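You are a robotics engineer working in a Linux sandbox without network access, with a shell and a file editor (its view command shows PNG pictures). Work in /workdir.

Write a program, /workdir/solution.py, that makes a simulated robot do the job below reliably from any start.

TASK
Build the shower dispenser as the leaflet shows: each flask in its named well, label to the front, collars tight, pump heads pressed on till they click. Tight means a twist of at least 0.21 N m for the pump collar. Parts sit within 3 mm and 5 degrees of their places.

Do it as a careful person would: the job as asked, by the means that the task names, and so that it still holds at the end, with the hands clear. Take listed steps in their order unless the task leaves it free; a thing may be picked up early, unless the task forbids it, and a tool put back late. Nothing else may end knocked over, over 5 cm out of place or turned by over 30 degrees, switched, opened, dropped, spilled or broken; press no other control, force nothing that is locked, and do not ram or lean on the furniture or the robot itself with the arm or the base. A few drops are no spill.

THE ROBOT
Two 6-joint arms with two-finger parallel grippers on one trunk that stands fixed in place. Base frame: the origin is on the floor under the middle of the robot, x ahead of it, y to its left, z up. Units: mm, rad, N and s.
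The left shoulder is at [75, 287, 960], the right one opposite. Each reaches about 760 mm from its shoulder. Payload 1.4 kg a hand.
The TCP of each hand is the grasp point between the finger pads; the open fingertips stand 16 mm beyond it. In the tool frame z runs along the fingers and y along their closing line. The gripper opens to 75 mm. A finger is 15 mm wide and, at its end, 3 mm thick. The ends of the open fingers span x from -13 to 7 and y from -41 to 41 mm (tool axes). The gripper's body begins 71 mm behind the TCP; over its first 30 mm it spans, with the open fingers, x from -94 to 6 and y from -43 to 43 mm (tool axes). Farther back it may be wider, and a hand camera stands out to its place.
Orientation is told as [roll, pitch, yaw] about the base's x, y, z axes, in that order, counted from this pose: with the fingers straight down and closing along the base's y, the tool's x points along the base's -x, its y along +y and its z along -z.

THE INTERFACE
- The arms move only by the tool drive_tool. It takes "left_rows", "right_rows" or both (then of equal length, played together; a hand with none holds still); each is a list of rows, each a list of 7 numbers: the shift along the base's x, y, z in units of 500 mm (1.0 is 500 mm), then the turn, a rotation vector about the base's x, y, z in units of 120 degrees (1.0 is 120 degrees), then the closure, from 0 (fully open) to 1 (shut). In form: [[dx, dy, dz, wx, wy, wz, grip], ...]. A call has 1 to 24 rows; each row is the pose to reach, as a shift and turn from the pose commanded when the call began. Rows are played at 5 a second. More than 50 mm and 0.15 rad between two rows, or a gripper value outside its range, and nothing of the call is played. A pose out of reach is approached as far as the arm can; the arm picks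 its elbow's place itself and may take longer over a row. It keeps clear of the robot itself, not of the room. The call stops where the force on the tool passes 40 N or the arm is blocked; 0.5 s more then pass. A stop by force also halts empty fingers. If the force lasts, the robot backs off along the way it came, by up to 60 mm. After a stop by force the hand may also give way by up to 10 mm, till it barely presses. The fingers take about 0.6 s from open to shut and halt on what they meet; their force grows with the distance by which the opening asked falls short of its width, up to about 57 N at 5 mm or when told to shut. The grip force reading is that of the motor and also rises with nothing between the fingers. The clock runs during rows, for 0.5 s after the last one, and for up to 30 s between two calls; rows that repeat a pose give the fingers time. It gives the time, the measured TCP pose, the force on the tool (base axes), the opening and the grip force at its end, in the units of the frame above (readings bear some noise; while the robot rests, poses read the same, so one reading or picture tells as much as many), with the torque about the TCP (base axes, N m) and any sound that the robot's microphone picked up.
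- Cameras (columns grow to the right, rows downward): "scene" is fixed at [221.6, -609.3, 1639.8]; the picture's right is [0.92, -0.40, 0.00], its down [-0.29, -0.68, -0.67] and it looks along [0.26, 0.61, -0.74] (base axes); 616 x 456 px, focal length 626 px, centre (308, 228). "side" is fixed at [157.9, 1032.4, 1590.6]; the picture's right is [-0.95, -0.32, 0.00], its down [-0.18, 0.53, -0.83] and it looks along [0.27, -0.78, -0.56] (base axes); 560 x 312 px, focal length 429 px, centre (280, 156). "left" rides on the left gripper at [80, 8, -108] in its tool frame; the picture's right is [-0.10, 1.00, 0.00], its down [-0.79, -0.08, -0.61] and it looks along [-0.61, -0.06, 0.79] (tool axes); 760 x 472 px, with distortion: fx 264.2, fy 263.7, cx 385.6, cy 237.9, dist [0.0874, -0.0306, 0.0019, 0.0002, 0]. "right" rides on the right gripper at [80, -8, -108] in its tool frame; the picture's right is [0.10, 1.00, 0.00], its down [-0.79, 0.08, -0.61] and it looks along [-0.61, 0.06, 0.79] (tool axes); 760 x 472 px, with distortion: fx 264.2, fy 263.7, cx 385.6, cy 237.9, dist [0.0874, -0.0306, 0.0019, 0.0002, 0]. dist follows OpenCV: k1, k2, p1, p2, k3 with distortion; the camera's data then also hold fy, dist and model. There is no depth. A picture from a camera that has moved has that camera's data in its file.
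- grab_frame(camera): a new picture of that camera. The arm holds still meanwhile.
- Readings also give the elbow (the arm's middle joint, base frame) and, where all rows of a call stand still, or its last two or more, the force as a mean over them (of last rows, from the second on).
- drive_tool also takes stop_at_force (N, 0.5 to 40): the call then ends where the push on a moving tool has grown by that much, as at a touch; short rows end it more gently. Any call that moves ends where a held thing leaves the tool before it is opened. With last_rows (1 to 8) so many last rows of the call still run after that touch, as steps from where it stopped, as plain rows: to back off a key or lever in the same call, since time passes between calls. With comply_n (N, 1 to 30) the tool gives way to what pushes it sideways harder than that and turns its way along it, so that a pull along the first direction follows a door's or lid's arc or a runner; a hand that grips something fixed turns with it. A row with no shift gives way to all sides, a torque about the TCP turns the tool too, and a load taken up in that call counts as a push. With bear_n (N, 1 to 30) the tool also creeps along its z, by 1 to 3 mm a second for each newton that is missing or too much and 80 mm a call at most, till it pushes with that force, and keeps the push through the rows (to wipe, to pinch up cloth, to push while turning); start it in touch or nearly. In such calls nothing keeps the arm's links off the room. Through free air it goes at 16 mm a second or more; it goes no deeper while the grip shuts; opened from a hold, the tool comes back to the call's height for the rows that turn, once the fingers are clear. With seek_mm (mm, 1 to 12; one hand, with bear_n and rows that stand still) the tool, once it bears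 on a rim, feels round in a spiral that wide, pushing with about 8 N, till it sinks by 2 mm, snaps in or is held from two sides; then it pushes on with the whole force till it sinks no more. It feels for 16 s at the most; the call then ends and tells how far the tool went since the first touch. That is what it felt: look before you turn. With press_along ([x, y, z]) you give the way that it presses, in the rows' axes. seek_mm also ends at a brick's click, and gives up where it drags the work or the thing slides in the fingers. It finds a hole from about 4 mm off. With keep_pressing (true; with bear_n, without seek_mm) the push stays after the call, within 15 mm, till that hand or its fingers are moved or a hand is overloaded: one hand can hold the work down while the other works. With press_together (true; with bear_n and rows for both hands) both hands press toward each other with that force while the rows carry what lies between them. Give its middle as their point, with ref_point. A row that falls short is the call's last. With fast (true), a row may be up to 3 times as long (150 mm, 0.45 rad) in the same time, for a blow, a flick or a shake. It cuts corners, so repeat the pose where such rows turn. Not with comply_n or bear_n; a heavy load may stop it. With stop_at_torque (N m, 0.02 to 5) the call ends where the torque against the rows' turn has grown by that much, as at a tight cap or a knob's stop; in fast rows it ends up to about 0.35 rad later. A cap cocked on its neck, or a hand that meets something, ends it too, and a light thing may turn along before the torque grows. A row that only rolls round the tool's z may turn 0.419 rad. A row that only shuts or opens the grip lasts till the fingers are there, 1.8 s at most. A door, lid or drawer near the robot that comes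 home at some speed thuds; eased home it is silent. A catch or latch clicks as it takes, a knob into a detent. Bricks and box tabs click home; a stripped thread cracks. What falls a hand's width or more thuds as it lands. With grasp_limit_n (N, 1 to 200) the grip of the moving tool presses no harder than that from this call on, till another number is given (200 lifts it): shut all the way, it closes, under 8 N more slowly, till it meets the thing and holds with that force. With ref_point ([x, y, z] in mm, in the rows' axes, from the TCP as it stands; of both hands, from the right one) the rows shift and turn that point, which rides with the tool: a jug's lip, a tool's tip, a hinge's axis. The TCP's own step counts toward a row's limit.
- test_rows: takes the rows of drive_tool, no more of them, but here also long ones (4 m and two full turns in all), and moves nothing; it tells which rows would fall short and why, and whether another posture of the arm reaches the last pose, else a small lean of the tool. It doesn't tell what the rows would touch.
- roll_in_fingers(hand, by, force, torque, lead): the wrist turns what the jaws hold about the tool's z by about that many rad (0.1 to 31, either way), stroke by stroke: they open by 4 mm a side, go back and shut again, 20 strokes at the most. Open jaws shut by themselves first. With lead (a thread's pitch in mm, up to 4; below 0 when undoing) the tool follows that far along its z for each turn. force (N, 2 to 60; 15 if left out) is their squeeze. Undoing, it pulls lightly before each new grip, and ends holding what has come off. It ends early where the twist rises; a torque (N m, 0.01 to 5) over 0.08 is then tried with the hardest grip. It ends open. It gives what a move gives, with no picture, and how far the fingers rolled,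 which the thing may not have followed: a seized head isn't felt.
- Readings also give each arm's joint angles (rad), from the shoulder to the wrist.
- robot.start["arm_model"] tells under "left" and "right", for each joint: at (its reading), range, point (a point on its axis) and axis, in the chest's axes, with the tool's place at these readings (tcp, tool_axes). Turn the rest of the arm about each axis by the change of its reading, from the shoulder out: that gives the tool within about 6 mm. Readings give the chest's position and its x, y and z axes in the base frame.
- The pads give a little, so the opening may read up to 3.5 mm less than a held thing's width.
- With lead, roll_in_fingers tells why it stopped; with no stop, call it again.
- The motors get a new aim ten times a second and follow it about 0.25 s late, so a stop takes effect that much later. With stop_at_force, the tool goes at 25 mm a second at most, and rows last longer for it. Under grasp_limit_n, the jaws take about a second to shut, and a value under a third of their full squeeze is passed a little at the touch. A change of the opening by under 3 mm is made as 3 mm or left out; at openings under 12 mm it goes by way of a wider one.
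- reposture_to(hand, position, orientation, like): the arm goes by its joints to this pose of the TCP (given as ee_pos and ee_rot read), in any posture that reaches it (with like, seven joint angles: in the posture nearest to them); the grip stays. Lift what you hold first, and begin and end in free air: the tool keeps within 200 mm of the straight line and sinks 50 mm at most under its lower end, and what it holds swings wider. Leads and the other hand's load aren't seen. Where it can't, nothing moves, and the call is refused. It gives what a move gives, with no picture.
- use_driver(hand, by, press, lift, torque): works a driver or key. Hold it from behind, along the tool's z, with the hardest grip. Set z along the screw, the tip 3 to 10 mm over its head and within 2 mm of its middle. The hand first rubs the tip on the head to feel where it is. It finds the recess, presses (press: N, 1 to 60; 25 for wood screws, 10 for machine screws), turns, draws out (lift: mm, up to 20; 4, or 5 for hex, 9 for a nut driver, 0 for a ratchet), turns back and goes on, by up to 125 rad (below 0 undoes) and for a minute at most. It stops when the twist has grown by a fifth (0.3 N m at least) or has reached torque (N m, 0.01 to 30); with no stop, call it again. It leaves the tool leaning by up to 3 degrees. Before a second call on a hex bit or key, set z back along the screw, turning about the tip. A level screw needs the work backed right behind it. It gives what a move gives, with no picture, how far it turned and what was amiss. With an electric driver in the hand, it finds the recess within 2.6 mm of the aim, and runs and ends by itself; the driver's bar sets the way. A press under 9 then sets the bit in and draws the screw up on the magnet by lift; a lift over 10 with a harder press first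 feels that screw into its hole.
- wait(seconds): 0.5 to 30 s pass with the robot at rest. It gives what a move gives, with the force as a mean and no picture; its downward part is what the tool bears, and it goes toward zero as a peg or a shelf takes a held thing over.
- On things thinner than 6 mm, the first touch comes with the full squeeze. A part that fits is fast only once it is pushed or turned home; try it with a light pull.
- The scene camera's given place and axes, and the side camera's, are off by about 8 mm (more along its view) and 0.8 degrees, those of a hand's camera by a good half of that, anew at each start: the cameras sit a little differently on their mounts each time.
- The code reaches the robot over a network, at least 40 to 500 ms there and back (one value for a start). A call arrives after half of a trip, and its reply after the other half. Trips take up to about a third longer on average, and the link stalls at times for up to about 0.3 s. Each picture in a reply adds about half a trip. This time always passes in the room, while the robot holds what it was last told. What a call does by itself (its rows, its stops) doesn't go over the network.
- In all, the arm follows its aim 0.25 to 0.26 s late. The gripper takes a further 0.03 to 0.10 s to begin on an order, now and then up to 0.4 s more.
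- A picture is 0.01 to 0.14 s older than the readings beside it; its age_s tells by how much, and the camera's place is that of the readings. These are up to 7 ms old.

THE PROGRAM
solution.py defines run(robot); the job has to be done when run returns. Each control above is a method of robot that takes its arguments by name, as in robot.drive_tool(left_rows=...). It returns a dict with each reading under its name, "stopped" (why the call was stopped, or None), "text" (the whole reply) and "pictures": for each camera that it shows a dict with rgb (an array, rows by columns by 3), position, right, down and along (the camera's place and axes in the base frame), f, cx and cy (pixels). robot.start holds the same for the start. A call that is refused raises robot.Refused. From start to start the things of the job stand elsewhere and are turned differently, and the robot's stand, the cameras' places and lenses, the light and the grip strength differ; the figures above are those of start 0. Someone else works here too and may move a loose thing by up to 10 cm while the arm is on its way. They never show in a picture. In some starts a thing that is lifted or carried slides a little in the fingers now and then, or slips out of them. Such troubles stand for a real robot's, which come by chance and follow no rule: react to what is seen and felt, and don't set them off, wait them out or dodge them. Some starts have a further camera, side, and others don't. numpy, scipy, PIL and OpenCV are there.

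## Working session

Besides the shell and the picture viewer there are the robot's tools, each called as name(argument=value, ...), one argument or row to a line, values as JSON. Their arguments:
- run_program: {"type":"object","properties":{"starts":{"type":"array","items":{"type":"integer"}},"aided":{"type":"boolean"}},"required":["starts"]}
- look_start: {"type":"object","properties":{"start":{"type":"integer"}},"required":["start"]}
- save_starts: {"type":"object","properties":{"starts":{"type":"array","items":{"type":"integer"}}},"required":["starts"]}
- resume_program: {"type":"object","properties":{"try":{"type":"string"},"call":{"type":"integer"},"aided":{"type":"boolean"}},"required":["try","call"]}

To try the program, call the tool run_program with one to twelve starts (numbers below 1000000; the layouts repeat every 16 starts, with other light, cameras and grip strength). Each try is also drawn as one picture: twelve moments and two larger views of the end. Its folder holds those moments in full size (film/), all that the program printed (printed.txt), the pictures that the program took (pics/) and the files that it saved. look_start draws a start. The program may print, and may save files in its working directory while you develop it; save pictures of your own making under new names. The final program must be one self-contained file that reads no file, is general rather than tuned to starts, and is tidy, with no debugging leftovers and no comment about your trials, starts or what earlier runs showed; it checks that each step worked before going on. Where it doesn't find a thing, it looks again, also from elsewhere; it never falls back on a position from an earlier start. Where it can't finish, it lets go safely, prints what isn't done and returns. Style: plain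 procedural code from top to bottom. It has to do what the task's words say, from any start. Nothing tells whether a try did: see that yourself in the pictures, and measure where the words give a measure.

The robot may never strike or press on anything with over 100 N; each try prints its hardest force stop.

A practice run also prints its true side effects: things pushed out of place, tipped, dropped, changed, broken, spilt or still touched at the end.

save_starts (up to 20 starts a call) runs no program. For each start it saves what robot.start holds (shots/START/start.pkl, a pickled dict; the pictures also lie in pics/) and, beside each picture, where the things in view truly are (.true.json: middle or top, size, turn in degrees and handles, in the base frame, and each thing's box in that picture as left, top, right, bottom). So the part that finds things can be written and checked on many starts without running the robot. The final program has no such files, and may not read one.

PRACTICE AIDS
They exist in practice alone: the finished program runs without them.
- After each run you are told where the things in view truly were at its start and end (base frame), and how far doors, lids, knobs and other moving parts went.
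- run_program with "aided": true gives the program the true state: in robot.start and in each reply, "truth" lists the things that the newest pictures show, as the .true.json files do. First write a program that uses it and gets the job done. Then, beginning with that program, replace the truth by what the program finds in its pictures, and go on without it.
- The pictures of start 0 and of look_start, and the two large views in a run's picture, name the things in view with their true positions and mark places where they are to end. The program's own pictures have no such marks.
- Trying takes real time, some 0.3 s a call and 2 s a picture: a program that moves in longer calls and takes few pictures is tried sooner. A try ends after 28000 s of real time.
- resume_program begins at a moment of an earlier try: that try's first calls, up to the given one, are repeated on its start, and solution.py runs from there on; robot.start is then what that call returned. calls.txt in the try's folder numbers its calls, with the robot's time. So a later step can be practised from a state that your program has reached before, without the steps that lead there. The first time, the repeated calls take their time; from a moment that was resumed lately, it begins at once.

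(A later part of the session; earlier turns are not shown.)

run_program(
  starts=[0],
  aided=true,
)

```text
start 0: the program ran to its end; ended at 71 s after 76 calls; force stops 0; side effects: none; picture: runs/003_start0/film.png
truly, at the start (base frame, mm): shampoo flask middle [465.0, 266.0, 811.0], turned -16.0 degrees; pump stem middle [474.0, -126.0, 818.0], turned -90.0 degrees; conditioner flask middle [580.0, 320.0, 811.0], turned -90.0 degrees; pump stem middle [542.0, -126.0, 818.0], turned -90.0 degrees; shower gel flask middle [485.0, 374.0, 811.0], turned -90.0 degrees; pump stem middle [610.0, -125.0, 818.0], turned -90.0 degrees; pump collar middle [474.0, -191.0, 763.0], turned -90.0 degrees; pump head middle [478.0, -256.0, 766.0], turned -90.0 degrees; pump collar middle [542.0, -191.0, 763.0], turned -90.0 degrees; pump head middle [546.0, -256.0, 766.0], turned -90.0 degrees; pump collar middle [610.0, -190.0, 763.0], turned -90.0 degrees; pump head middle [614.0, -255.0, 766.0], turned -90.0 degrees; dispenser holder middle [509.0, 64.0, 772.0], turned -90.0 degrees; dispenser kit board middle [551.0, 64.0, 766.0], turned -90.0 degrees
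truly, at the end (base frame, mm): shampoo flask middle [465.0, 266.0, 811.0], turned -16.0 degrees; pump stem middle [474.0, -126.0, 818.0], turned -90.0 degrees; conditioner flask middle [580.0, 320.0, 811.0], turned -90.0 degrees; pump stem middle [542.0, -126.0, 818.0], turned -90.0 degrees; shower gel flask middle [485.0, 374.0, 811.0], turned -90.0 degrees; pump stem middle [610.0, -125.0, 818.0], turned -90.0 degrees; pump collar middle [474.0, -191.0, 763.0], turned -90.0 degrees; pump head middle [478.0, -256.0, 766.0], turned -90.0 degrees; pump collar middle [542.0, -191.0, 763.0], turned -90.0 degrees; pump head middle [546.0, -256.0, 766.0], turned -90.0 degrees; pump collar middle [610.0, -190.0, 763.0], turned -90.0 degrees; pump head middle [614.0, -255.0, 766.0], turned -90.0 degrees; dispenser holder middle [509.0, 64.0, 772.0], turned -90.0 degrees; dispenser kit board middle [551.0, 64.0, 766.0], turned -90.0 degrees

go right t 25.8 err [ 1.7 -0.1 -0.1] [ 0.33 -0.62 -0.54] F [-3.1, -1.2, -0.5] T [-0.02, -0.04, -0.03] w 75.0 None []
go right t 26.8 err [-0.5 -0.8  0. ] [-0.17  0.36  0.1 ] F [-1.9, -1.4, 0.5] T [0.02, 0.01, -0.03] w 75.0 None []
go right t 29.9 err [-0.4  0.5  0.4] [ 0.11 -0.08  0.59] F [0.1, 0.9, 0.1] T [-0.01, 0.0, -0.02] w 75.0 None []
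go right t 30.9 err [-0.5  0.1  0.3] [ 0.23 -0.03 -0.13] F [0.4, 0.2, 0.6] T [0.02, -0.01, 0.01] w 75.0 None []
grip right 0.25 56.0 0.1 None
grip right 0.5 38.1 0.1 None
grip right 0.75 19.0 0.1 None
grip right 1.0 0.0 43.9 None
grip right 0 75.0 0.0 None
go left t 40.8 err [-2.2  0.1 -0.8] [0.38 0.   0.02] F [-2.7, 0.0, -1.5] T [0.0, -0.03, -0.01] w 75.0 None []
go left t 41.8 err [ 1.  -0.6  0.7] [0. 0. 0.] F [-1.3, 0.5, -1.3] T [0.01, -0.01, 0.0] w 75.0 None []
go left t 43.4 err [-0.3 -0.7 -0.4] [-0.31  0.41 -0.26] F [2.2, 1.4, 0.7] T [0.0, 0.03, -0.03] w 75.0 None []
go left t 44.4 err [ 0.7 -0.1 -0.3] [-0.31 -0.11 -0.03] F [1.2, 0.2, 0.0] T [-0.01, 0.02, 0.0] w 75.0 None []
go left t 46.3 err [0.4 1.7 1.7] [ 0.24 -0.42 -0.09] F [0.0, 0.8, -0.6] T [-0.02, -0.04, -0.02] w 75.0 None []
go left t 47.3 err [0.5 0.3 0.8] [0.17 0.2  0.34] F [1.1, 0.9, 0.2] T [-0.06, 0.04, 0.01] w 75.0 None []
go left t 49.2 err [-0.3 -0.1 -0.1] [ 0.   -0.02  0.17] F [-0.9, -0.1, -0.6] T [0.0, -0.01, 0.01] w 75.0 None []
go left t 50.2 err [ 0.2  0.1 -1. ] [ 0.1   0.09 -0.06] F [0.7, 0.1, 0.1] T [0.03, -0.04, 0.02] w 75.0 None []
go left t 51.7 err [-0.7 -0.9  0.8] [ 0.09  0.18 -0.33] F [-1.0, 1.3, -0.6] T [-0.03, 0.01, -0.04] w 75.0 None []
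go left t 52.7 err [ 0.1  0.  -0.7] [-0.09 -0.11  0.04] F [2.6, -2.9, -0.5] T [0.02, 0.0, 0.0] w 75.0 None []
go left t 54.2 err [-0.4  0.1  0.2] [ 0.    0.17 -0.29] F [0.8, -1.3, 0.7] T [0.03, 0.05, -0.05] w 75.0 None []
go left t 55.2 err [ 0.1  0.  -0.5] [-0.16 -0.12 -0.06] F [0.3, 0.3, 1.2] T [0.04, 0.05, -0.01] w 75.0 None []
go left t 58.1 err [0.6 0.5 0.2] [-0.04 -0.51  0.48] F [-1.2, 1.3, -0.7] T [0.0, -0.02, 0.07] w 75.0 None []
go left t 59.1 err [0.5 0.5 0.2] [0.24 0.03 0.08] F [-2.3, 1.8, 0.7] T [0.01, -0.03, 0.02] w 75.0 None []
go left t 62.0 err [-0.5 -1.1 -0.8] [-0.39  0.43 -0.47] F [0.2, 0.0, -0.6] T [-0.01, -0.02, 0.02] w 75.0 None []
go left t 63.0 err [-0.4  0.1  0.1] [ 0.11 -0.2   0.13] F [-0.7, 0.4, -0.9] T [0.0, 0.01, 0.03] w 75.0 None []
grip left 0.25 56.0 0.0 None
grip left 0.5 38.1 0.0 None
grip left 0.75 19.0 0.1 None
grip left 1.0 0.0 44.1 None
grip left 0 75.0 0.1 None
```

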